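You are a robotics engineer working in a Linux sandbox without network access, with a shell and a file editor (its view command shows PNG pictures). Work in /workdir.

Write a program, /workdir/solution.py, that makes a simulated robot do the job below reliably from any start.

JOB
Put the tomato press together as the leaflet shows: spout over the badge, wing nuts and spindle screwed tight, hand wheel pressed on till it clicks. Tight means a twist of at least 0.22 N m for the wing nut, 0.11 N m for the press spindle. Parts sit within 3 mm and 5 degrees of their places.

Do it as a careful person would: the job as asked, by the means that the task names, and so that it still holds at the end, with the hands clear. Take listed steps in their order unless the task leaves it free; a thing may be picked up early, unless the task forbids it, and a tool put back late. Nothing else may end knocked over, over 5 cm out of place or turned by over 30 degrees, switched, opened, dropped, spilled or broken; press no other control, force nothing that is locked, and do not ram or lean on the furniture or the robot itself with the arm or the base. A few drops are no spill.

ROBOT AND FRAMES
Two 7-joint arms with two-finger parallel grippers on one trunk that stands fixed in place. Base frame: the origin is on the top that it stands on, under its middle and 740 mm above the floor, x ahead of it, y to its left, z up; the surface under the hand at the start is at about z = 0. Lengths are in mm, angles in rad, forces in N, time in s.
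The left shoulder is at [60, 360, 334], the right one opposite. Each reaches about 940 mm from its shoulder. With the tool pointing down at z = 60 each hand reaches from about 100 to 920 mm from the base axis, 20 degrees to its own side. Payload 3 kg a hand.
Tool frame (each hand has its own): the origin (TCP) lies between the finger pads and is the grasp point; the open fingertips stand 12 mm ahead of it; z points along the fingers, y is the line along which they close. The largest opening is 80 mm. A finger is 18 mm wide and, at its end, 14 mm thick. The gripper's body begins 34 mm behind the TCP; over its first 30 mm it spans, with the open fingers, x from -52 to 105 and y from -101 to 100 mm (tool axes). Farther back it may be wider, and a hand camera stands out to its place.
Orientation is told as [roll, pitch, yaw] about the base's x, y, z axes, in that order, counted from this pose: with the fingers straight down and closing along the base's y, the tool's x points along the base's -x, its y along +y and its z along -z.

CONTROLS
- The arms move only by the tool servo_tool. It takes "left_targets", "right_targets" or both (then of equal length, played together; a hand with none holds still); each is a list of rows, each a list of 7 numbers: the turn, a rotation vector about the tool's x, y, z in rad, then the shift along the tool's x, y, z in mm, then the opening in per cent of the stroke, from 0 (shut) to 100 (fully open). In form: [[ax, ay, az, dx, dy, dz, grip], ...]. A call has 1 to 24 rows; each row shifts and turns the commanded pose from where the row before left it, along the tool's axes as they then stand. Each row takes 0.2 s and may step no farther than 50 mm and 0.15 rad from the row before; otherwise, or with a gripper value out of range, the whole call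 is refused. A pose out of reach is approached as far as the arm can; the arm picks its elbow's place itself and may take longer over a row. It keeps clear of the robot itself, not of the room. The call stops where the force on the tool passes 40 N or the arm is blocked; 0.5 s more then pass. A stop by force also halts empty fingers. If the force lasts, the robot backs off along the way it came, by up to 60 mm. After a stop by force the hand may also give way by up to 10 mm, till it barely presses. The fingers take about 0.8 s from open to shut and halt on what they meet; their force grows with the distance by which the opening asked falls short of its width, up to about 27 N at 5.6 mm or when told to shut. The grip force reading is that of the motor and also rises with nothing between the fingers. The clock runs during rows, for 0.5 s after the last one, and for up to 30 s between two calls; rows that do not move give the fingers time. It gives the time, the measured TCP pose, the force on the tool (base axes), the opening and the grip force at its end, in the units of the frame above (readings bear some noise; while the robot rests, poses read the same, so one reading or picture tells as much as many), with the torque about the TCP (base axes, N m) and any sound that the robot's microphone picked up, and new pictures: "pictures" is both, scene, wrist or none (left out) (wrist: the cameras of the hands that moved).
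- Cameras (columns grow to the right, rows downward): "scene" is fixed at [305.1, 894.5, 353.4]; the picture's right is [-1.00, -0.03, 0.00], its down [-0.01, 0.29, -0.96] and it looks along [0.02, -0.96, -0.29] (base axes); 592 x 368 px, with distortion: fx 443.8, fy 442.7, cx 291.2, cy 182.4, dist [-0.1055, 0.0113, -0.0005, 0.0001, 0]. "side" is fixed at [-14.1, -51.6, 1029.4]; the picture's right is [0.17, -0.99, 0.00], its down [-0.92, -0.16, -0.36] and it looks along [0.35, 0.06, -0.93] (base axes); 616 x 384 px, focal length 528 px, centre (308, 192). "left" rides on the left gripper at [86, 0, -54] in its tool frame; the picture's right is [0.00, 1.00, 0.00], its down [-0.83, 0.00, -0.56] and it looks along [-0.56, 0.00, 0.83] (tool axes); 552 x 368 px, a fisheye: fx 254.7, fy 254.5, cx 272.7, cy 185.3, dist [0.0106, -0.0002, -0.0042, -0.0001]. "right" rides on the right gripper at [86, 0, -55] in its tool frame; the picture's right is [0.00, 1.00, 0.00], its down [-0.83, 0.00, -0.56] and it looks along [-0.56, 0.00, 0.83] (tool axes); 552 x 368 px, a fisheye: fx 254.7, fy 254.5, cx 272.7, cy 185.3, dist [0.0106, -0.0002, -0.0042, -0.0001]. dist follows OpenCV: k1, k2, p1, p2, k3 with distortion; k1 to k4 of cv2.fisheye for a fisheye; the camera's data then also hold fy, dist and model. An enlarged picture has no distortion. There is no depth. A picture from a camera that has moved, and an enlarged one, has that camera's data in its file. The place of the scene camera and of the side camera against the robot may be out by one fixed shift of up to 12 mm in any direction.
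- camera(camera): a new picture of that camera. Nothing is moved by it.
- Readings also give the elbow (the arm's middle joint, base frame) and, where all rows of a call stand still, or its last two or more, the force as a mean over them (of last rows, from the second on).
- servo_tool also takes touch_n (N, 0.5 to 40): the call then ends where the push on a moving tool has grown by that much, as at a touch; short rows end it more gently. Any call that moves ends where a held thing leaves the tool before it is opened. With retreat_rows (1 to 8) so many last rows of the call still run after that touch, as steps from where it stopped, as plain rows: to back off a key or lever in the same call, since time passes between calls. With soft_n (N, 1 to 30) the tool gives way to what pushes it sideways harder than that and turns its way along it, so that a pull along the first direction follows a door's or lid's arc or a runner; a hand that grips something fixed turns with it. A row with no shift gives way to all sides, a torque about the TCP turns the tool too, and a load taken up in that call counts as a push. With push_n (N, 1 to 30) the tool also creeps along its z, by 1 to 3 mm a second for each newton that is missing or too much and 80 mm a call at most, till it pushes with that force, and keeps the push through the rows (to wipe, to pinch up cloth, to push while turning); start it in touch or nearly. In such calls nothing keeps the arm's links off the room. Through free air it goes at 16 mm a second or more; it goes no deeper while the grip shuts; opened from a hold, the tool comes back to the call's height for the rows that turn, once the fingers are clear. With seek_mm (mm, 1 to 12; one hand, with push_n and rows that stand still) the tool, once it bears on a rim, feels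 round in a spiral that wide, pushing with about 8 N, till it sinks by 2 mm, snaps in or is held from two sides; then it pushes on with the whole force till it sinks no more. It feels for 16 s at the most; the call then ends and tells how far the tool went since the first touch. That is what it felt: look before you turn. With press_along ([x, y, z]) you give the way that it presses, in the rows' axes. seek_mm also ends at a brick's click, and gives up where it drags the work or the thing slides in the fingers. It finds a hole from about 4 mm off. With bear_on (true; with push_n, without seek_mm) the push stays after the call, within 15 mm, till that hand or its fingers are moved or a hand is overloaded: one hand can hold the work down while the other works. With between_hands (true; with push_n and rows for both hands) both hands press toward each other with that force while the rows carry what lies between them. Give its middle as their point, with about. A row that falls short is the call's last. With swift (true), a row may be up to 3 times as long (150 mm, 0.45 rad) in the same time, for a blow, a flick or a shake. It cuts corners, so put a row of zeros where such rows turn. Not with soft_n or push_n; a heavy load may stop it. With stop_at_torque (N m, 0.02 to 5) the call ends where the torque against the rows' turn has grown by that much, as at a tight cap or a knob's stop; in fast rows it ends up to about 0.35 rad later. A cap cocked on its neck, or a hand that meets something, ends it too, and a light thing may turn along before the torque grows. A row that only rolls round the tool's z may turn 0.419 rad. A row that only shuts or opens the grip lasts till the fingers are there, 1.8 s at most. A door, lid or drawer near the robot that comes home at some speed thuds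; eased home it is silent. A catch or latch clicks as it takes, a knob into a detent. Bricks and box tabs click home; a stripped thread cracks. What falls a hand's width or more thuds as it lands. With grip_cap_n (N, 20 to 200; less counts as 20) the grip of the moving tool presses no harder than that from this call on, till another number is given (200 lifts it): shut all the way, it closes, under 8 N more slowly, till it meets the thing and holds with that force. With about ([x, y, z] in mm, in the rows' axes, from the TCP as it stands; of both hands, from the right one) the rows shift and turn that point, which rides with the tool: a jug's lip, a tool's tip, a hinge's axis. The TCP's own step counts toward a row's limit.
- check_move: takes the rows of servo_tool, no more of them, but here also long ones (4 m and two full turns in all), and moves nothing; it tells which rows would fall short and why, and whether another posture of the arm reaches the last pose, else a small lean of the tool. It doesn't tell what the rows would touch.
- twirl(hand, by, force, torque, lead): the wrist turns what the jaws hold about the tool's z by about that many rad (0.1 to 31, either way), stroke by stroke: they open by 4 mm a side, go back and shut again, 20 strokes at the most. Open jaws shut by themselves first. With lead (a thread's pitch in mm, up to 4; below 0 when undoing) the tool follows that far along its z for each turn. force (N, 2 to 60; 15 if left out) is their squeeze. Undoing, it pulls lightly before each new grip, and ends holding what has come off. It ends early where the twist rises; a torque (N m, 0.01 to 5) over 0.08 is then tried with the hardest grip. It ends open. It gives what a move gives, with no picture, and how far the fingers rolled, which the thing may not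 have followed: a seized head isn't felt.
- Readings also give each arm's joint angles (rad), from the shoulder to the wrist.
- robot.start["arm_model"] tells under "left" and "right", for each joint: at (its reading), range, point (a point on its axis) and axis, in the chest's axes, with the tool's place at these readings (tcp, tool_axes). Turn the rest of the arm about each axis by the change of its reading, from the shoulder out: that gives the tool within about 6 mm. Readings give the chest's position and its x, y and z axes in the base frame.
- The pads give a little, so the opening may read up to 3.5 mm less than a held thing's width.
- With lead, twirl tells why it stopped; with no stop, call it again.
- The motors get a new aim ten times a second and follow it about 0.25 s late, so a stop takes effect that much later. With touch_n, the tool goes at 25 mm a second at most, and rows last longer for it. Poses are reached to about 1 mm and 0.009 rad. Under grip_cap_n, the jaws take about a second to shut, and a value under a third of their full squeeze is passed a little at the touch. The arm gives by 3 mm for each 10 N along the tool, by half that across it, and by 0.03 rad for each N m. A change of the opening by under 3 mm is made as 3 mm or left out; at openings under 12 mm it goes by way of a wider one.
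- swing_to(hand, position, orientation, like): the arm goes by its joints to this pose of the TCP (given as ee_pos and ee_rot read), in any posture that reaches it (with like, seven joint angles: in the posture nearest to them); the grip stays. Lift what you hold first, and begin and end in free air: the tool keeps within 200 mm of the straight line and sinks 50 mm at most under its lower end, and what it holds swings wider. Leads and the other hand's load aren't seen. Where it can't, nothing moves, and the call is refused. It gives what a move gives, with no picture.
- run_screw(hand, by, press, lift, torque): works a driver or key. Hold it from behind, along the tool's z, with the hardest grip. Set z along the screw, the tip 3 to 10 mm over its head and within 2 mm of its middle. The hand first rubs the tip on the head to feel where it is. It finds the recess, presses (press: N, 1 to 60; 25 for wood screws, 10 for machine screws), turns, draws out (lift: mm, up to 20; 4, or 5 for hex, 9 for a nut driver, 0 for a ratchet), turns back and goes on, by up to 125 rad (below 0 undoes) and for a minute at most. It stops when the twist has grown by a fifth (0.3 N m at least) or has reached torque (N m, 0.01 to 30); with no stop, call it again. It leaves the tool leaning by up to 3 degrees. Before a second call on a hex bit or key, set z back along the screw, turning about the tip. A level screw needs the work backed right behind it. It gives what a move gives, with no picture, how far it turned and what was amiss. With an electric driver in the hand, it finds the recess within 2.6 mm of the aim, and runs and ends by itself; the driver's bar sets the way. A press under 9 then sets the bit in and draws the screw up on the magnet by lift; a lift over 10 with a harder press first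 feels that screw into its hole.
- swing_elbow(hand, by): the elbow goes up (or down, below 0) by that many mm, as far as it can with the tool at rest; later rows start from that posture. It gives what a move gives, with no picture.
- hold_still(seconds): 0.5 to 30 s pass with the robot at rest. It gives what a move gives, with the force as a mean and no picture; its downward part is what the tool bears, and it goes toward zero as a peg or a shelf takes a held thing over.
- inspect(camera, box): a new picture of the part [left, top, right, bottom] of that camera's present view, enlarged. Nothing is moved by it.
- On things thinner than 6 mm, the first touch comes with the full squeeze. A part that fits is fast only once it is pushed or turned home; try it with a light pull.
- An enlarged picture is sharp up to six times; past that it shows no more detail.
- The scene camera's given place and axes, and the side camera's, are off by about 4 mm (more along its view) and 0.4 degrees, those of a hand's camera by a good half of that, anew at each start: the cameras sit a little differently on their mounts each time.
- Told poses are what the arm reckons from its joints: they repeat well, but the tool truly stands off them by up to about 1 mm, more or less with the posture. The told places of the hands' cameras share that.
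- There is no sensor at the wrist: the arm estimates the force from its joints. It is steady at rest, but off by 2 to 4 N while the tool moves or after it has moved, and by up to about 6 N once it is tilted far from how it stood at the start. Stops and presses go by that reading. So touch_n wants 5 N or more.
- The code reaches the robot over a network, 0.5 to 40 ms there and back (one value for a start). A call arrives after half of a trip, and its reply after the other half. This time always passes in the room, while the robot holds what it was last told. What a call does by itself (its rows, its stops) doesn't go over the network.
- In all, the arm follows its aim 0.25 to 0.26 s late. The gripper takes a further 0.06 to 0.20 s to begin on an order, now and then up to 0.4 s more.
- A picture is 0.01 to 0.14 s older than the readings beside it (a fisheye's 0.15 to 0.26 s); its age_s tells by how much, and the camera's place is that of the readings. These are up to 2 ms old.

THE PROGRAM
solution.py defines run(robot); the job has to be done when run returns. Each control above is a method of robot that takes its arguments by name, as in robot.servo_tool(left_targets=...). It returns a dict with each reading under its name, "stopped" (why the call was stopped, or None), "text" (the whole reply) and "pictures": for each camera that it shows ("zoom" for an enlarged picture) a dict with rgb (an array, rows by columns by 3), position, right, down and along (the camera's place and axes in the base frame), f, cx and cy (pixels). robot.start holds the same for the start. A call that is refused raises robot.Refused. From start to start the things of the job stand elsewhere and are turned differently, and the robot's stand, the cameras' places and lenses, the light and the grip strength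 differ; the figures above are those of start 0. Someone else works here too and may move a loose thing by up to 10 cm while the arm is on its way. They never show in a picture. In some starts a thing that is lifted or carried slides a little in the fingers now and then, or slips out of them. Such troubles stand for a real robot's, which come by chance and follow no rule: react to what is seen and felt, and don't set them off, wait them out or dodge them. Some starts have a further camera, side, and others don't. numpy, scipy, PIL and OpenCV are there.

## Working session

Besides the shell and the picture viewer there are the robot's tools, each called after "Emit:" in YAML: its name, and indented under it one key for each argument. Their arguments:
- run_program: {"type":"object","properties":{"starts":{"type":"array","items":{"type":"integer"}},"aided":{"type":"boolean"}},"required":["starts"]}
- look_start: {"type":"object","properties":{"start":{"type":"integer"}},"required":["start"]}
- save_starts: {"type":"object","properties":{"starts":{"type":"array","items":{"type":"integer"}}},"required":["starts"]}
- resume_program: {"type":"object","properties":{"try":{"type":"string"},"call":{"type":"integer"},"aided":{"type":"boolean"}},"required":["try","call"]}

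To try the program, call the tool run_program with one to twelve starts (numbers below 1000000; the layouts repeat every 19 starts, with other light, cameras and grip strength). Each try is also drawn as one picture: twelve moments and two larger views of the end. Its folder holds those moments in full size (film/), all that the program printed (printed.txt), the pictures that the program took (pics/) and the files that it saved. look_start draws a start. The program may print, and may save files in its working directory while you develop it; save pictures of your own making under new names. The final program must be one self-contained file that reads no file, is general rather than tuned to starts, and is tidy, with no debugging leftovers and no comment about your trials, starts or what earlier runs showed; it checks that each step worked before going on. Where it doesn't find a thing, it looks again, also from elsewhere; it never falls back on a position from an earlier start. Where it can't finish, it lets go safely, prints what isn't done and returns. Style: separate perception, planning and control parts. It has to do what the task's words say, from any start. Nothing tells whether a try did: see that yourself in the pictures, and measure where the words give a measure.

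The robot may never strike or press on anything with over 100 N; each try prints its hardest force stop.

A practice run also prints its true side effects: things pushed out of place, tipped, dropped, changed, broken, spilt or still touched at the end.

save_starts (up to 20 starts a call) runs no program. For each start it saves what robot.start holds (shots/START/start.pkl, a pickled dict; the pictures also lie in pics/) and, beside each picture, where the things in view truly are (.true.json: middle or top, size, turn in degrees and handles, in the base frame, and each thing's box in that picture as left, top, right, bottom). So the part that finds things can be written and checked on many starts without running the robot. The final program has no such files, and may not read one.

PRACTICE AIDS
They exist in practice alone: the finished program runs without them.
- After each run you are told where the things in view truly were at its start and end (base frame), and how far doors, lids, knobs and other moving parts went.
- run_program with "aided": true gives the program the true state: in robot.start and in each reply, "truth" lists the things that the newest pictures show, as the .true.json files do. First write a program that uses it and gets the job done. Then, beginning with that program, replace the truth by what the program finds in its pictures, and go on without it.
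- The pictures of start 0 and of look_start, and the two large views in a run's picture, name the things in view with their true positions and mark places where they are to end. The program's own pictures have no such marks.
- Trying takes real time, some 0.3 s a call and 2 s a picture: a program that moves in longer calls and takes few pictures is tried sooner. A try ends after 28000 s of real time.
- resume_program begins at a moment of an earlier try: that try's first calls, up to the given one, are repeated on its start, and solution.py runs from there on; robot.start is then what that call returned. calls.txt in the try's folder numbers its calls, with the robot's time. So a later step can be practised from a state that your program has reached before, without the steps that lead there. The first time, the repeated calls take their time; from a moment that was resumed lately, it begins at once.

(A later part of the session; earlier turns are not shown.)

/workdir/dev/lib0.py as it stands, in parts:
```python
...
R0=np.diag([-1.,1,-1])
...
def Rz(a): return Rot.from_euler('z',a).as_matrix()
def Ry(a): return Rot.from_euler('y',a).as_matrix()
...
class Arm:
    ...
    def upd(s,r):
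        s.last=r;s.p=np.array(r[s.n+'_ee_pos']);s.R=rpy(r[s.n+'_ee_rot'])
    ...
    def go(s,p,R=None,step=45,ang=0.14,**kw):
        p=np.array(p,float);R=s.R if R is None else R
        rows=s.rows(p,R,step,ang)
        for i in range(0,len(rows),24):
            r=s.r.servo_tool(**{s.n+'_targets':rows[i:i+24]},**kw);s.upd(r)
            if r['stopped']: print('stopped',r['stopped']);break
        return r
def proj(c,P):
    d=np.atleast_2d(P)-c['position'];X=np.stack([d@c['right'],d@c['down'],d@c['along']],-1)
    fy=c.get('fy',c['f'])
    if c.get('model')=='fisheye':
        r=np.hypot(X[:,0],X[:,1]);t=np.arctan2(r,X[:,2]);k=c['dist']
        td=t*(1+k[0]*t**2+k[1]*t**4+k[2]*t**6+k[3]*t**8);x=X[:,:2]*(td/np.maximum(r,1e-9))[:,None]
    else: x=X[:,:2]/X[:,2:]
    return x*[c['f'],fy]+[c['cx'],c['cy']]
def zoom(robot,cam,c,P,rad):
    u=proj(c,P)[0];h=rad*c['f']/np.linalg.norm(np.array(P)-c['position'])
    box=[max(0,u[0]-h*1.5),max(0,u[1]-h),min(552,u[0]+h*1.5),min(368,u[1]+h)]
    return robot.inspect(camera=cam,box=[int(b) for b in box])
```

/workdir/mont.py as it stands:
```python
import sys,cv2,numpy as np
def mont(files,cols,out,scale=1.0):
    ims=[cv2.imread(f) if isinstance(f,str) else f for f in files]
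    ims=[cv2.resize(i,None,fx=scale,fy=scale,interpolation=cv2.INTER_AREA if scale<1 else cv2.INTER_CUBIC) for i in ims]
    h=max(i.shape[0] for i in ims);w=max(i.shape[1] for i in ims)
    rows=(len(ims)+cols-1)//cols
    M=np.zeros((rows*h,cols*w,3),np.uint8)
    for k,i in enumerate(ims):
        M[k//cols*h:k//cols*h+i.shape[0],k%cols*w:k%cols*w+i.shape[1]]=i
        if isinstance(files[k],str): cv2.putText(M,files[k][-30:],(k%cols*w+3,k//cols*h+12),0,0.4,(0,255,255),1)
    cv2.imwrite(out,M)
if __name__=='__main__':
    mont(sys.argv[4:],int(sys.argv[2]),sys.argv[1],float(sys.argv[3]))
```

Emit:
run_program:
  starts: [0]
  aided: true

```text
start 0: the program ran to its end; ended at 1 s after 5 calls; force stops 0; side effects: none; picture: runs/002_start0/film.png
truly, at the start (base frame, mm): press base middle [312.0, -15.0, 78.0], turned -170.0 degrees; juice basin middle [400.0, 363.0, 21.0], turned -90.0 degrees; draining disc middle [256.0, 368.0, 19.0], turned -90.0 degrees; pierced drum middle [395.0, 153.0, 41.0], turned -177.0 degrees; pressing plate middle [269.0, 213.0, 40.0], turned -90.0 degrees; thrust button middle [262.0, -241.0, 15.0], turned -120.0 degrees; press crossbar middle [430.0, -250.0, 20.0], turned -90.0 degrees; column sleeve middle [360.0, -150.0, 63.0], turned -90.0 degrees; washer middle [270.0, -145.0, 18.0], turned -90.0 degrees; column sleeve middle [360.0, -205.0, 63.0], turned -90.0 degrees; washer middle [270.0, -195.0, 18.0], turned -90.0 degrees; wing nut middle [210.0, -335.0, 8.0], turned -170.0 degrees; wing nut middle [228.0, -295.0, 16.0], turned -136.0 degrees; press spindle middle [319.0, -171.0, 20.0], turned -158.0 degrees; hand wheel middle [365.0, -374.0, 22.0], turned 76.0 degrees; press leaflet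 middle [625.0, 93.0, 133.0], turned -91.0 degrees
truly, at the end (base frame, mm): press base middle [312.0, -15.0, 78.0], turned -170.0 degrees; juice basin middle [400.0, 363.0, 21.0], turned -90.0 degrees; draining disc middle [256.0, 368.0, 19.0], turned -90.0 degrees; pierced drum middle [395.0, 153.0, 41.0], turned -177.0 degrees; pressing plate middle [269.0, 213.0, 40.0], turned -90.0 degrees; thrust button middle [262.0, -241.0, 15.0], turned -120.0 degrees; press crossbar middle [430.0, -250.0, 20.0], turned -90.0 degrees; column sleeve middle [360.0, -150.0, 63.0], turned -90.0 degrees; washer middle [270.0, -145.0, 18.0], turned -90.0 degrees; column sleeve middle [360.0, -205.0, 63.0], turned -90.0 degrees; washer middle [270.0, -195.0, 18.0], turned -90.0 degrees; wing nut middle [210.0, -335.0, 8.0], turned -170.0 degrees; wing nut middle [228.0, -295.0, 16.0], turned -136.0 degrees; press spindle middle [319.0, -171.0, 20.0], turned -158.0 degrees; hand wheel middle [365.0, -374.0, 22.0], turned 76.0 degrees; press leaflet middle [625.0, 93.0, 133.0], turned -91.0 degrees
t: 1.1
left_ee_pos: [470.4, 93.5, 290.1]
left_ee_rot: [-0.005, -0.353, 0.003]
left_ft_force: [0.6, 1.1, 0.9]
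left_torque: [-0.12, 0.04, 0.06]
left_finger_gap: 80.0
left_finger_force: 0.0
left_joint angles: [0.522, -0.234, 0.084, 2.538, -0.332, 0.567, 0.866]
left_elbow: [61.9, 350.9, 659.8]
right_ee_pos: [513.7, -392.0, 296.8]
right_ee_rot: [0.0, 0.002, 0.0]
right_ft_force: [-0.6, 0.6, 0.5]
right_torque: [-0.14, -0.19, -0.03]
right_finger_gap: 80.0
right_finger_force: 0.1
right_joint angles: [-0.08, -0.234, 0.009, 2.426, 0.003, 0.951, -0.073]
right_elbow: [67.0, -360.1, 661.0]
left joints allow a turn about the tool's z of: [4.712, -1.222]
chest position: [0.1, -0.0, 334.0]
chest axes: [[1.0, 0.0001, 0.0], [-0.0001, 1.0, 0.0], [0.0, 0.0, 1.0]]
1.55 times; it has an f, cx and cy of its own {'position': array([370.5,  93.1, 311.3]), 'right': array([-0.0034,  1.    , -0.0032]), 'down': array([0.582 , 0.0047, 0.8132]), 'along': array([ 0.8132,  0.0009, -0.582 ]), 'f': 395.3, 'cx': 20.6, 'cy': 213.9, 'age_s': 0.234} (552, 552, 3)
```

```bash
cd /workdir; ls runs/002_start0 runs/002_start0/pics; cat runs/002_start0/calls.txt; cat runs/002_start0/pics/*zoom.json; python3 mont.py v/a.png 2 1.3 runs/002_start0/pics/*zoom.png
```

```text
runs/002_start0:
calls.txt
film
film.png
pics
printed.txt
solution.py

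runs/002_start0/pics:
000_left.json
000_left.png
000_right.json
000_right.png
000_scene.json
000_scene.png
000_side.json
000_side.png
001_left.json
001_left.png
002_zoom.json
002_zoom.png
003_zoom.json
003_zoom.png
004_zoom.json
004_zoom.png
005_zoom.json
005_zoom.png
1 1.1 s servo_tool
2 1.1 s inspect
3 1.2 s inspect
4 1.2 s inspect
5 1.2 s inspect
{"position": [370.5, 93.1, 311.2], "right": [-0.0032, 1.0, -0.0039], "down": [0.5811, 0.0051, 0.8139], "along": [0.8139, 0.0003, -0.5811], "f": 340.4, "cx": 507.2, "cy": 514.0, "age_s": 0.227}{"position": [370.5, 93.1, 311.2], "right": [-0.0032, 1.0, -0.0037], "down": [0.5813, 0.005, 0.8137], "along": [0.8137, 0.0005, -0.5813], "f": 250.3, "cx": 15.0, "cy": 536.7, "age_s": 0.237}{"position": [370.5, 93.1, 311.2], "right": [-0.0033, 1.0, -0.0036], "down": [0.5816, 0.0049, 0.8135], "along": [0.8135, 0.0006, -0.5816], "f": 423.2, "cx": 503.7, "cy": 213.3, "age_s": 0.247}{"position": [370.5, 93.1, 311.3], "right": [-0.0034, 1.0, -0.0032], "down": [0.582, 0.0047, 0.8132], "along": [0.8132, 0.0009, -0.582], "f": 395.3, "cx": 20.6, "cy": 213.9, "age_s": 0.234}
```

View /workdir/v/a.png

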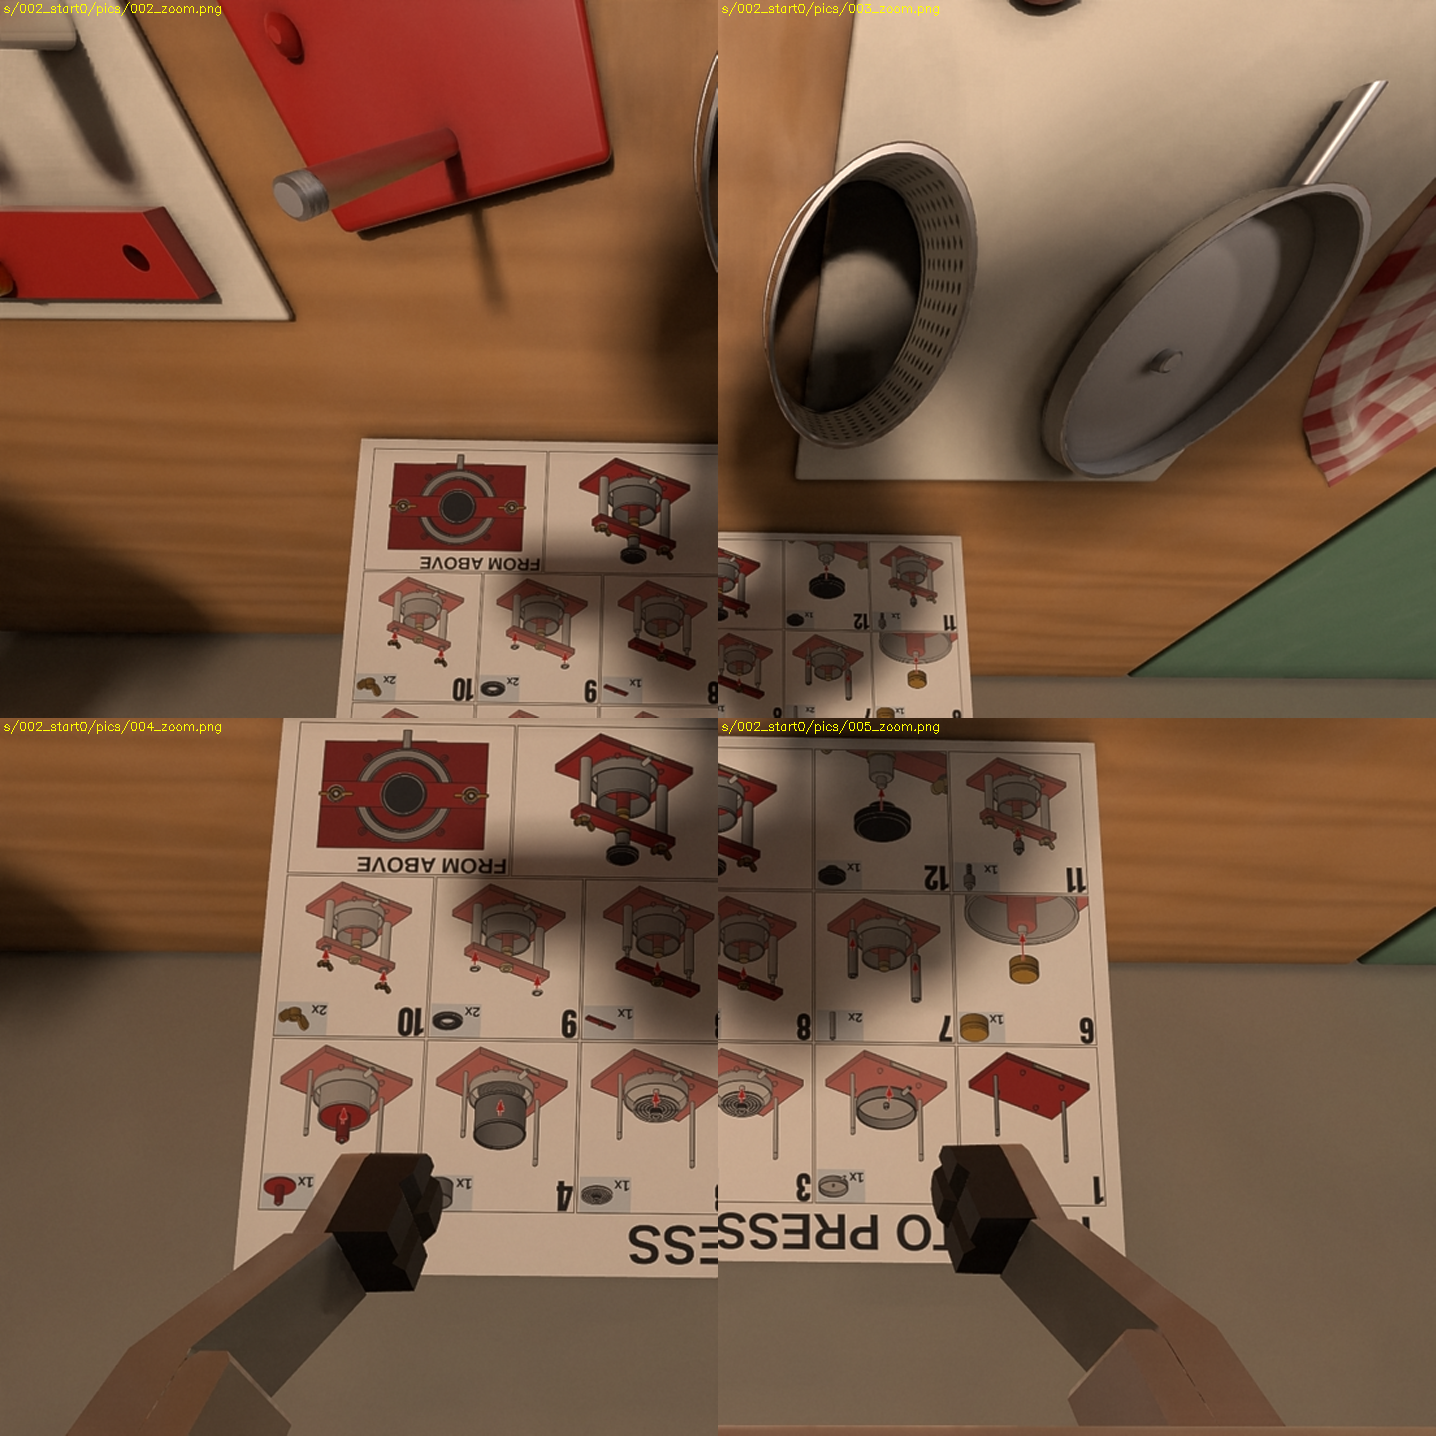

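```bash
cd /workdir; cat >> dev/lib0.py <<'E'
CAMP=np.array([86,0,-54.]);CAMA=np.array([-0.5635,0,0.8262])
def aim(P,dist,yaw,tilt):
    """tilt: angle of the camera axis from straight down (0.6 = tool vertical)"""
    R=Rz(yaw)@Ry(-(tilt-0.5986))@R0
    return np.array(P)-R@CAMA*dist-R@CAMP,R
def shot(A,P,dist,yaw,tilt,rad):
    p,R=aim(P,dist,yaw,tilt)
    A.go(p,R,pictures='none');r=A.r.hold_still(seconds=0.5);A.upd(r)
    h=min(180,rad*254.7/dist)
    return A.r.inspect(camera=A.n,box=[int(273-h),int(185-h),int(273+h),int(185+h)])
E
cat dev/lib0.py > solution.py; cat >> solution.py <<'E'
def run(robot):
    L=Arm(robot,'left');Rr=Arm(robot,'right')
    r=L.go([400,93,300],pictures='none')
    shot(L,[590,93,95],230,0,0.95,110)
    for bx in ([150,60,280,190],[270,60,400,190],[150,160,280,290],[270,160,400,290]):
        robot.inspect(camera='left',box=bx)
    L.go([350,250,300],R0,pictures='none')
    shot(L,[400,363,21],230,0,0.6,85)
    shot(L,[256,368,19],200,0,0.6,55)
    shot(L,[269,213,40],230,0,0.6,60)
    shot(L,[395,153,41],240,0,0.6,75)
    L.go([350,150,300],R0,pictures='none')
    shot(L,[312,-15,50],330,-1.2,0.7,130)
    L.go([350,350,300],R0,pictures='none')
    shot(Rr,[430,-250,20],300,0,0.5,110)
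    shot(Rr,[360,-178,60],300,0,0.7,70)
    shot(Rr,[290,-171,20],250,0,0.6,50)
    shot(Rr,[235,-290,15],200,0,0.6,65)
    shot(Rr,[365,-330,22],200,0,0.7,75)
E
```

```text
(no output)
```

Emit:
run_program:
  starts: [0]
  aided: true

```text
start 0: the program ran to its end; ended at 33 s after 41 calls; force stops 0; side effects: none; picture: runs/003_start0/film.png
truly, at the start (base frame, mm): press base middle [312.0, -15.0, 78.0], turned -170.0 degrees; juice basin middle [400.0, 363.0, 21.0], turned -90.0 degrees; draining disc middle [256.0, 368.0, 19.0], turned -90.0 degrees; pierced drum middle [395.0, 153.0, 41.0], turned -177.0 degrees; pressing plate middle [269.0, 213.0, 40.0], turned -90.0 degrees; thrust button middle [262.0, -241.0, 15.0], turned -120.0 degrees; press crossbar middle [430.0, -250.0, 20.0], turned -90.0 degrees; column sleeve middle [360.0, -150.0, 63.0], turned -90.0 degrees; washer middle [270.0, -145.0, 18.0], turned -90.0 degrees; column sleeve middle [360.0, -205.0, 63.0], turned -90.0 degrees; washer middle [270.0, -195.0, 18.0], turned -90.0 degrees; wing nut middle [210.0, -335.0, 8.0], turned -170.0 degrees; wing nut middle [228.0, -295.0, 16.0], turned -136.0 degrees; press spindle middle [319.0, -171.0, 20.0], turned -158.0 degrees; hand wheel middle [365.0, -374.0, 22.0], turned 76.0 degrees; press leaflet middle [625.0, 93.0, 133.0], turned -91.0 degrees
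truly, at the end (base frame, mm): press base middle [312.0, -15.0, 78.0], turned -170.0 degrees; juice basin middle [400.0, 363.0, 21.0], turned -90.0 degrees; draining disc middle [256.0, 368.0, 19.0], turned -90.0 degrees; pierced drum middle [395.0, 153.0, 41.0], turned -177.0 degrees; pressing plate middle [269.0, 213.0, 40.0], turned -90.0 degrees; thrust button middle [262.0, -241.0, 15.0], turned -120.0 degrees; press crossbar middle [430.0, -250.0, 20.0], turned -90.0 degrees; column sleeve middle [360.0, -150.0, 63.0], turned -90.0 degrees; washer middle [270.0, -145.0, 18.0], turned -90.0 degrees; column sleeve middle [360.0, -205.0, 63.0], turned -90.0 degrees; washer middle [270.0, -195.0, 18.0], turned -90.0 degrees; wing nut middle [210.0, -335.0, 8.0], turned -170.0 degrees; wing nut middle [228.0, -295.0, 16.0], turned -136.0 degrees; press spindle middle [319.0, -171.0, 20.0], turned -158.0 degrees; hand wheel middle [365.0, -374.0, 22.0], turned 76.0 degrees; white peg board middle [340.0, -250.0, 21.0], turned -90.0 degrees
```

```bash
cd /workdir; ls runs/003_start0/pics/*zoom.png; cat runs/003_start0/pics/*zoom.json | tr '}' '\n' | cut -c 130-; python3 - <<'E'
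import cv2,glob,mont
f=sorted(glob.glob('runs/003_start0/pics/*zoom.png'))
ims=[cv2.rotate(cv2.imread(x),cv2.ROTATE_180) for x in f[1:5]][::-1]
mont.mont(ims,2,'v/a.png',1.3)
mont.mont(f[5:9],2,'v/b.png',1.2)
mont.mont(f[9:],3,'v/c.png',1.15)
E
```

```text
runs/003_start0/pics/004_zoom.png
runs/003_start0/pics/005_zoom.png
runs/003_start0/pics/006_zoom.png
runs/003_start0/pics/007_zoom.png
runs/003_start0/pics/008_zoom.png
runs/003_start0/pics/013_zoom.png
runs/003_start0/pics/017_zoom.png
runs/003_start0/pics/020_zoom.png
runs/003_start0/pics/023_zoom.png
runs/003_start0/pics/028_zoom.png
runs/003_start0/pics/033_zoom.png
runs/003_start0/pics/037_zoom.png
runs/003_start0/pics/040_zoom.png
runs/003_start0/pics/043_zoom.png
runs/003_start0/pics/047_zoom.png
.583], "f": 490.3, "cx": 276.3, "cy": 277.9, "age_s": 0.242
.583], "f": 912.6, "cx": 522.5, "cy": 533.3, "age_s": 0.229
.583], "f": 905.7, "cx": 10.4, "cy": 533.5, "age_s": 0.239
.583], "f": 941.7, "cx": 523.2, "cy": 103.2, "age_s": 0.215
.583], "f": 932.8, "cx": 10.2, "cy": 103.7, "age_s": 0.235
0.8294], "f": 675.8, "cx": 276.5, "cy": 278.4, "age_s": 0.219
0.8268], "f": 946.5, "cx": 276.5, "cy": 278.9, "age_s": 0.233
0.8269], "f": 1009.6, "cx": 276.6, "cy": 279.1, "age_s": 0.218
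0.827], "f": 826.8, "cx": 276.5, "cy": 278.8, "age_s": 0.226
15, -0.7621], "f": 627.2, "cx": 276.5, "cy": 278.4, "age_s": 0.22
 -0.8765], "f": 684.3, "cx": 276.5, "cy": 278.4, "age_s": 0.246
0.7674], "f": 1138.0, "cx": 277.0, "cy": 279.5, "age_s": 0.261
 -0.8236], "f": 1355.8, "cx": 276.9, "cy": 280.3, "age_s": 0.256
8, -0.8271], "f": 793.2, "cx": 276.6, "cy": 278.6, "age_s": 0.238
 -0.8272], "f": 667.5, "cx": 276.3, "cy": 278.4, "age_s": 0.257
```

View /workdir/v/a.png

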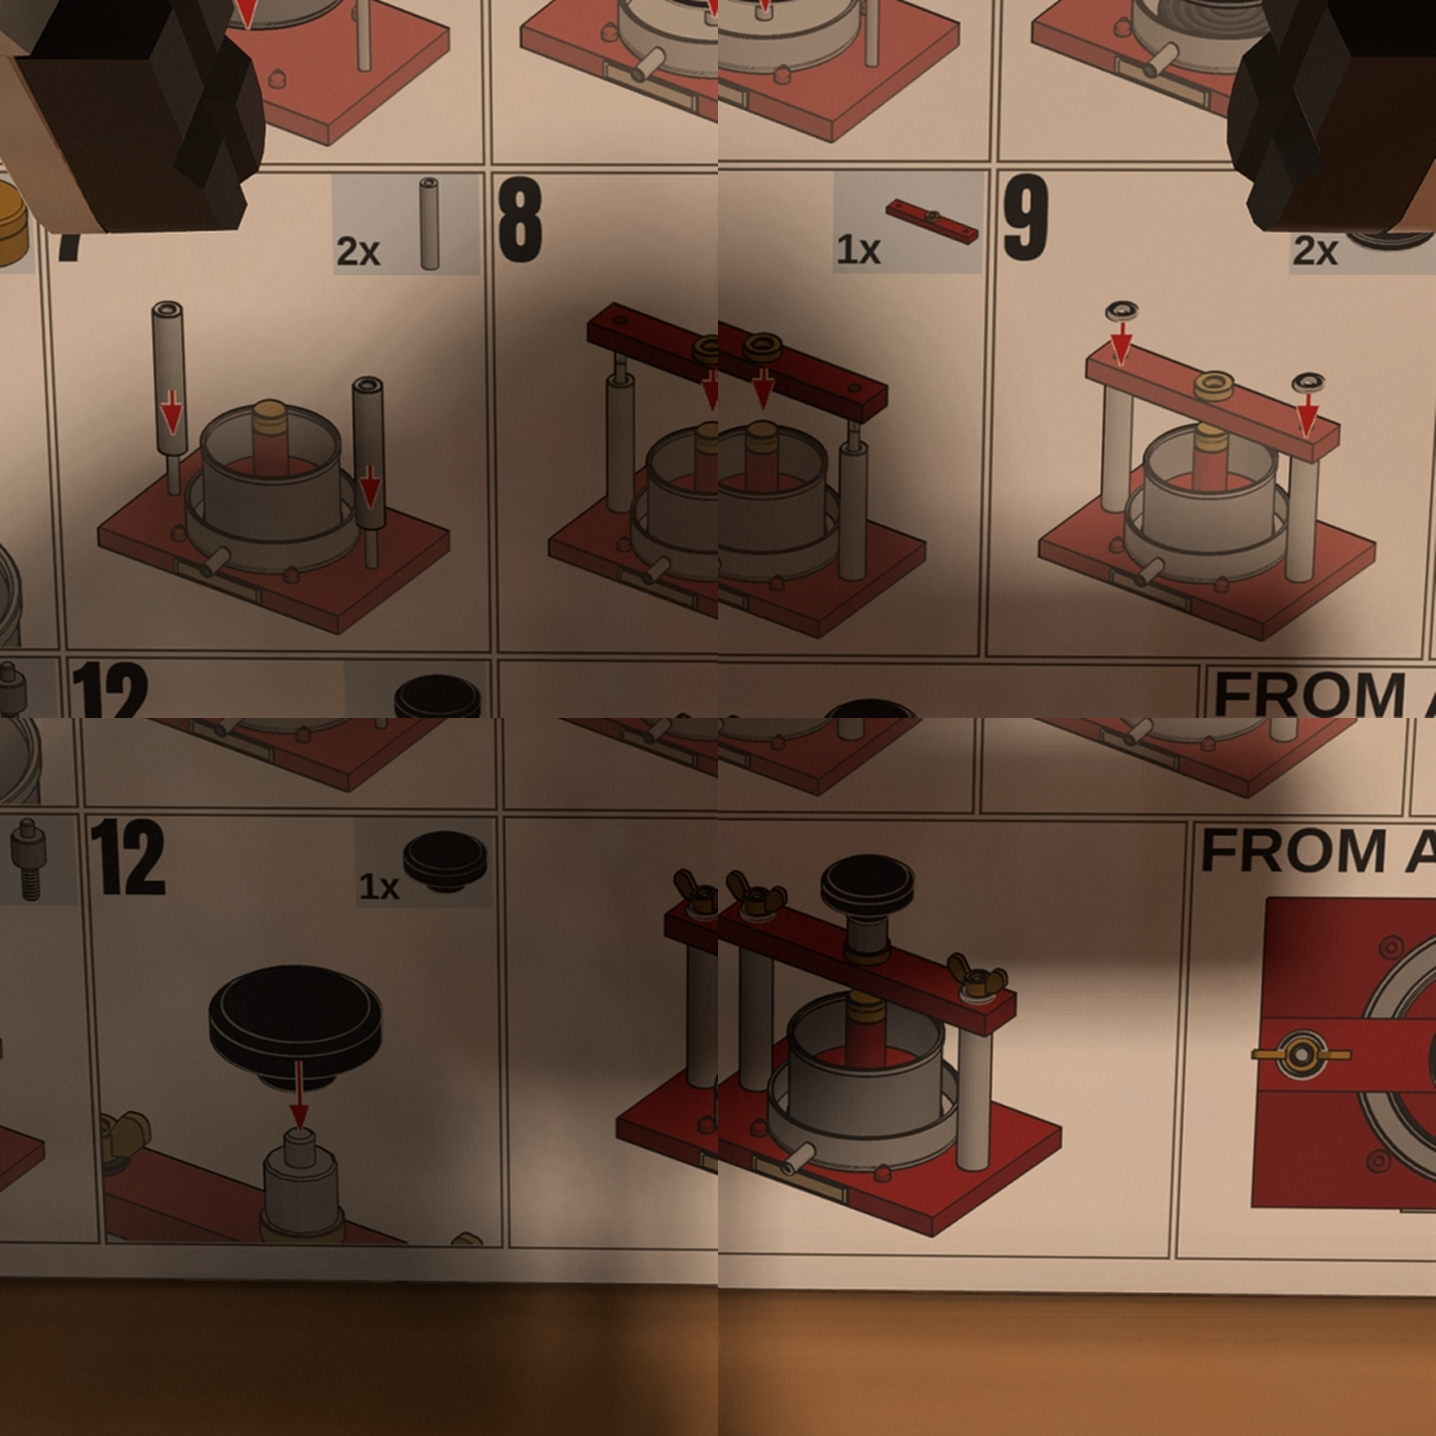

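View /workdir/v/b.png

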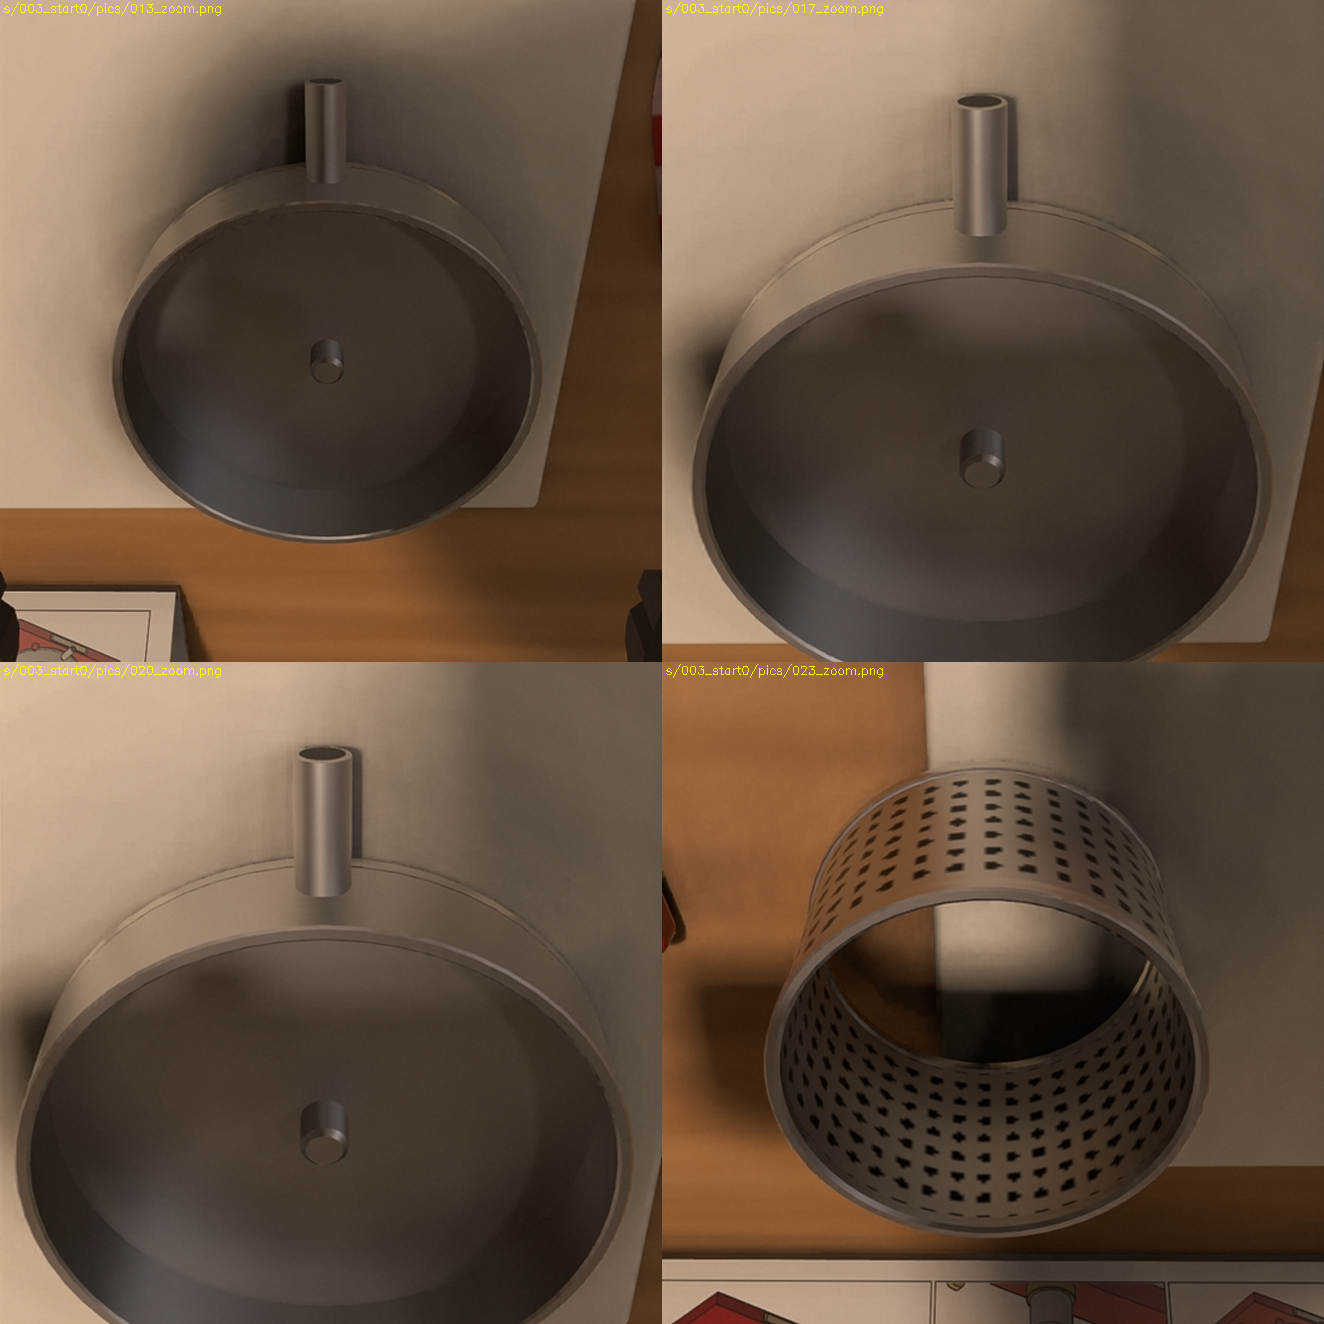

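View /workdir/v/c.png

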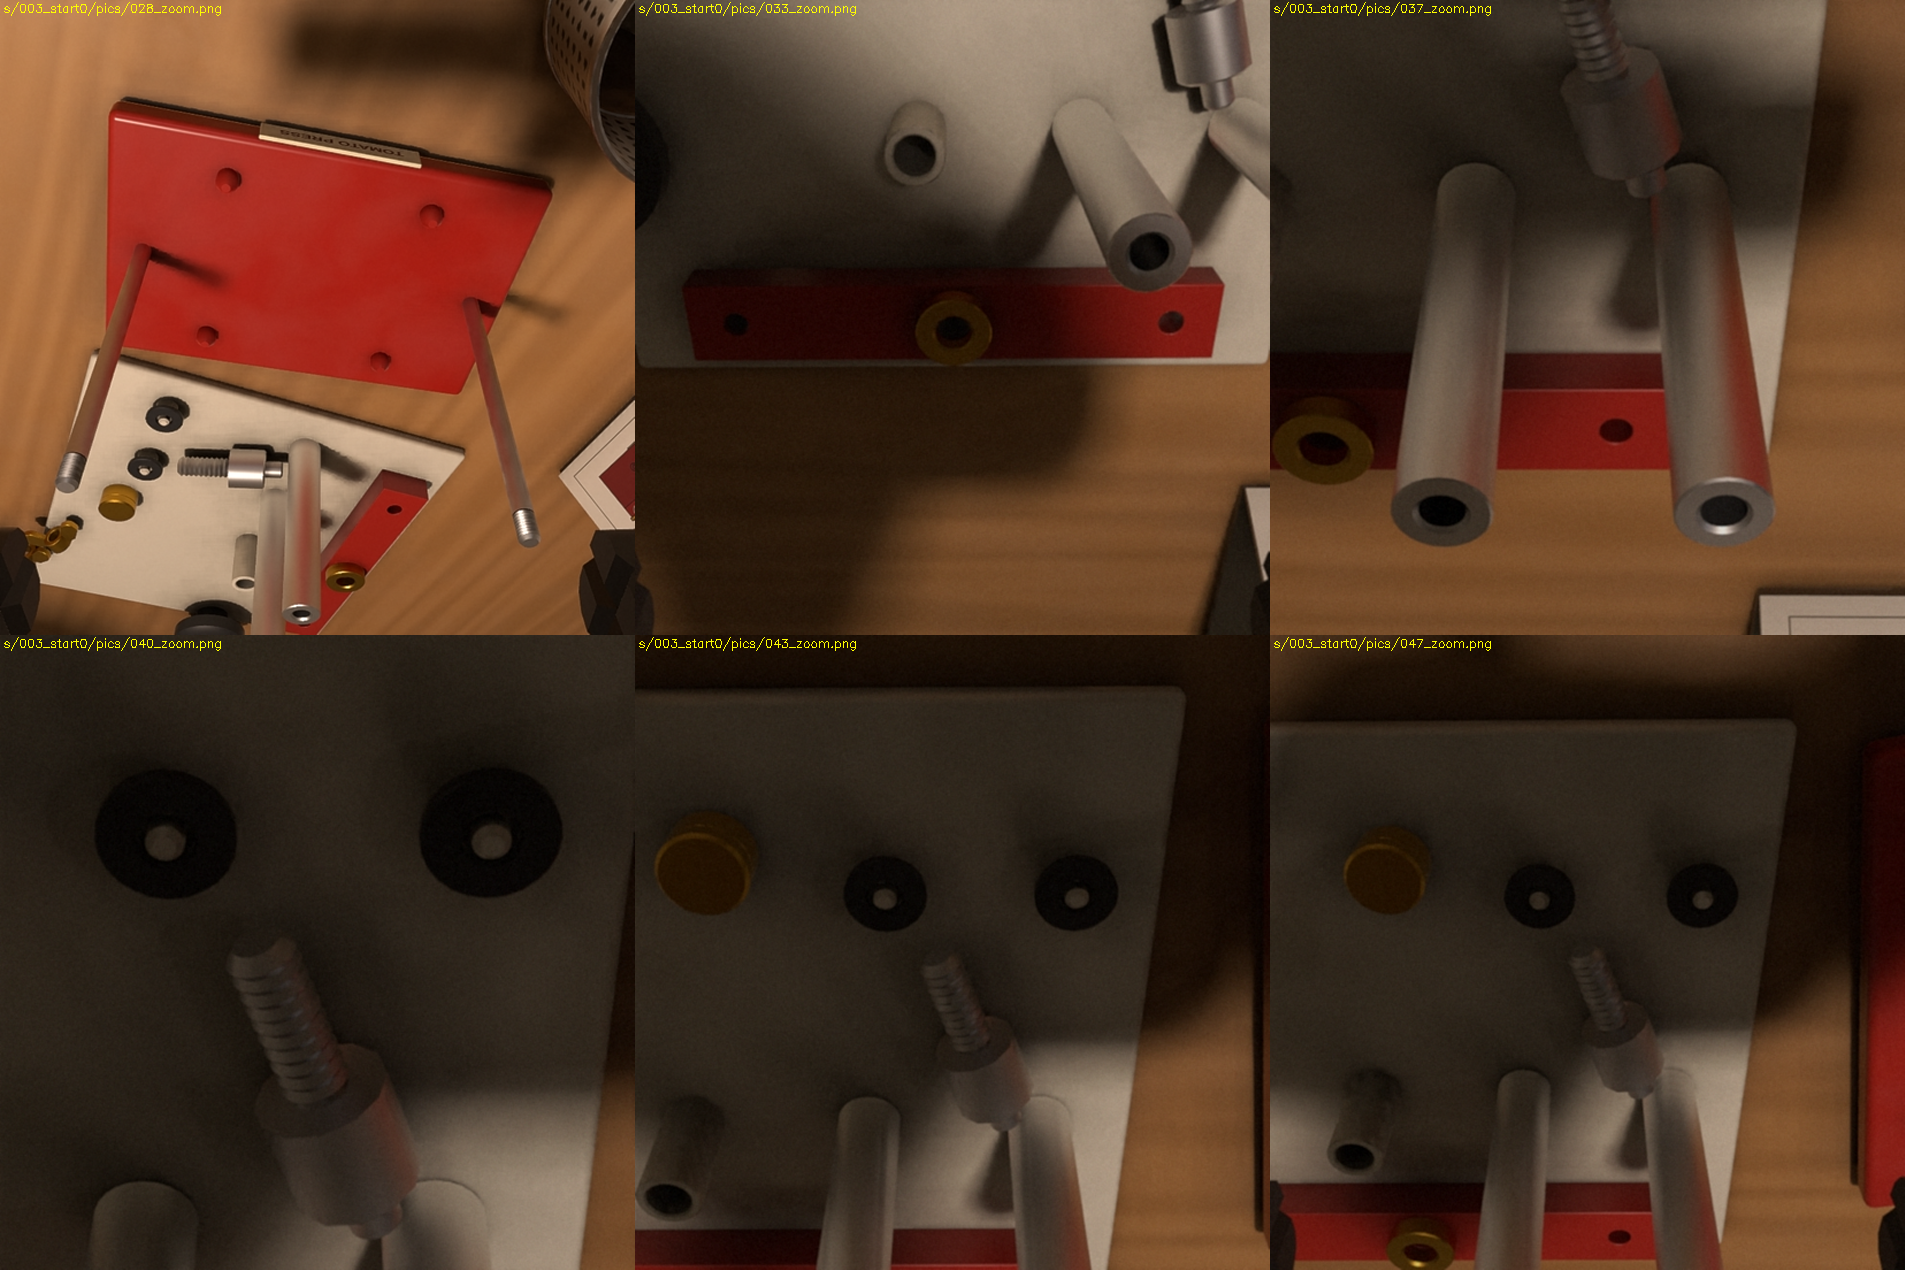

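```bash
cd /workdir; cat dev/lib0.py > solution.py; cat >> solution.py <<'E'
def chk(A,p,R):
    rv=Rot.from_matrix(A.R.T@R).as_rotvec()
    r=A.r.check_move(**{A.n+'_targets':[list(rv)+list(A.R.T@(np.array(p)-A.p))+[100]]})
    print(p,{k:v for k,v in r.items() if k!='pictures'})
def run(robot):
    L=Arm(robot,'left');Rr=Arm(robot,'right')
    L.go([400,360,150],pictures='none')
    for x in (256,207):
      for yaw in (0,1.57,-1.57,3.1):
        print(yaw);chk(L,[x,365,25],Rz(yaw)@R0)
    L.go([350,450,200],Rz(0)@R0,pictures='none')
    c=robot.camera(camera='scene')['pictures']['scene']
    u=proj(c,L.p+[0,0,90])[0]
    robot.inspect(camera='scene',box=[int(u[0]-150),max(0,int(u[1]-130)),int(u[0]+150),int(u[1]+130)])
    r=L.go([350,450,200],Rz(-1.5708)@R0,pictures='none');print(r['text'])
    robot.inspect(camera='scene',box=[int(u[0]-150),max(0,int(u[1]-130)),int(u[0]+150),int(u[1]+130)])
    shot(L,[256,368,19],200,-2.3,0.8,55)
    shot(L,[269,213,40],230,-1.57,0.8,60)
    print(L.last['text'])
    Rr.go([400,-330,250],Rz(1.57)@R0,pictures='none')
    shot(Rr,[220,-315,15],200,2.5,0.6,45)
    shot(Rr,[365,-374,22],200,1.57,1.0,45)
    print(Rr.last['text'])
E
```

```text
(no output)
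```

Emit:
run_program:
  starts: [0]

```text
start 0: the program ran to its end; ended at 23 s after 27 calls; force stops 0; side effects: pressed on wallx- with the arm or base; picture: runs/004_start0/film.png
truly, at the start (base frame, mm): press base middle [312.0, -15.0, 78.0], turned -170.0 degrees; juice basin middle [400.0, 363.0, 21.0], turned -90.0 degrees; draining disc middle [256.0, 368.0, 19.0], turned -90.0 degrees; pierced drum middle [395.0, 153.0, 41.0], turned -177.0 degrees; pressing plate middle [269.0, 213.0, 40.0], turned -90.0 degrees; thrust button middle [262.0, -241.0, 15.0], turned -120.0 degrees; press crossbar middle [430.0, -250.0, 20.0], turned -90.0 degrees; column sleeve middle [360.0, -150.0, 63.0], turned -90.0 degrees; washer middle [270.0, -145.0, 18.0], turned -90.0 degrees; column sleeve middle [360.0, -205.0, 63.0], turned -90.0 degrees; washer middle [270.0, -195.0, 18.0], turned -90.0 degrees; wing nut middle [210.0, -335.0, 8.0], turned -170.0 degrees; wing nut middle [228.0, -295.0, 16.0], turned -136.0 degrees; press spindle middle [319.0, -171.0, 20.0], turned -158.0 degrees; hand wheel middle [365.0, -374.0, 22.0], turned 76.0 degrees; press leaflet middle [625.0, 93.0, 133.0], turned -91.0 degrees
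truly, at the end (base frame, mm): press base middle [312.0, -15.0, 78.0], turned -170.0 degrees; juice basin middle [400.0, 363.0, 21.0], turned -90.0 degrees; draining disc middle [256.0, 368.0, 19.0], turned -90.0 degrees; pierced drum middle [395.0, 153.0, 41.0], turned -177.0 degrees; pressing plate middle [269.0, 213.0, 40.0], turned -90.0 degrees; thrust button middle [262.0, -241.0, 15.0], turned -120.0 degrees; press crossbar middle [430.0, -250.0, 20.0], turned -90.0 degrees; column sleeve middle [360.0, -150.0, 63.0], turned -90.0 degrees; washer middle [270.0, -145.0, 18.0], turned -90.0 degrees; column sleeve middle [360.0, -205.0, 63.0], turned -90.0 degrees; washer middle [270.0, -195.0, 18.0], turned -90.0 degrees; wing nut middle [210.0, -335.0, 8.0], turned -170.0 degrees; wing nut middle [228.0, -295.0, 16.0], turned -136.0 degrees; press spindle middle [319.0, -171.0, 20.0], turned -158.0 degrees; hand wheel middle [365.0, -374.0, 22.0], turned 76.0 degrees; white drying board middle [344.0, 288.0, 4.0], turned -90.0 degrees
: 80.0
left_finger_force: 0.1
left_joint angles: [0.278, -0.679, -0.714, 2.964, -0.595, 0.82, -1.454]
left_elbow: [-68.9, 453.1, 619.1]
right_ee_pos: [513.6, -392.5, 296.9]
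right_ee_rot: [0.0, 0.002, 0.0]
right_ft_force: [-0.4, 0.7, 0.5]
right_torque: [-0.06, -0.04, 0.0]
right_finger_gap: 80.0
right_finger_force: 0.0
right_joint angles: [-0.08, -0.236, 0.009, 2.428, 0.003, 0.951, -0.073]
right_elbow: [67.0, -360.1, 661.0]
left joints allow a turn about the tool's z of: [2.618, -4.712]
chest position: [0.1, -0.0, 334.0]
chest axes: [[1.0, 0.0, 0.0], [0.0, 1.0, 0.0], [0.0, 0.0, 1.0]]
t: 14.2
left_ee_pos: [286.1, 391.7, 126.6]
left_ee_rot: [0.0, -0.201, -2.226]
left_ft_force: [-0.7, 1.2, -0.1]
left_mean force: [-0.67, 1.18, -0.05]
left_torque: [-0.08, 0.07, 0.13]
left_finger_gap: 80.0
left_finger_force: 0.0
left_joint angles: [-1.222, -1.37, 1.452, 3.033, 1.393, 1.58, -3.335]
left_elbow: [32.0, 43.1, 407.0]
right_ee_pos: [513.5, -392.5, 296.9]
right_ee_rot: [0.0, 0.002, 0.0]
right_ft_force: [-0.6, 0.8, 0.7]
right_mean force: [-0.63, 0.76, 0.7]
right_torque: [-0.13, -0.05, -0.01]
right_finger_gap: 80.0
right_finger_force: 0.1
right_joint angles: [-0.08, -0.236, 0.009, 2.428, 0.003, 0.951, -0.073]
right_elbow: [67.0, -360.1, 661.1]
chest position: [0.1, -0.0, 334.0]
chest axes: [[1.0, 0.0, 0.0], [0.0, 1.0, 0.0], [0.0, 0.0, 1.0]]
stopped stopped in row 4 (right hand): the arm was blocked (forearm on something outside); the commanded pose is now the measured one
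stopped stopped in row 1 (right hand): the arm was blocked (forearm on something outside); the commanded pose is now the measured one
t: 22.8
left_ee_pos: [286.9, 391.0, 126.0]
left_ee_rot: [0.0, -0.201, -2.226]
left_ft_force: [-0.6, 1.4, -0.2]
left_mean force: [-0.6, 1.46, -0.2]
left_torque: [-0.08, -0.1, 0.06]
left_finger_gap: 80.0
left_finger_force: 0.1
left_joint angles: [-1.222, -1.367, 1.454, 3.032, 1.393, 1.578, -3.332]
left_elbow: [31.9, 42.8, 406.9]
right_ee_pos: [323.4, -341.1, 190.5]
right_ee_rot: [0.04, 0.023, 1.943]
right_ft_force: [-0.2, -0.4, 1.0]
right_mean force: [-0.22, -0.34, 1.04]
right_torque: [0.08, -0.05, 0.05]
right_finger_gap: 80.0
right_finger_force: 0.0
right_joint angles: [0.682, -0.843, -0.789, 3.046, -0.749, 0.956, -1.337]
right_elbow: [-56.0, -529.9, 588.0]
the right forearm leant on something, up to 17 N
chest position: [0.1, -0.0, 334.0]
chest axes: [[1.0, 0.0, 0.0], [0.0, 1.0, -0.0001], [0.0, 0.0001, 1.0]]
hardest press of base, trunk or arm so far: 526 N
stops so far: 2
```

```bash
cd /workdir; python3 mont.py v/a.png 3 1.1 $(ls -d runs/* | tail -1)/pics/*zoom.png
```

```text
(no output)
```

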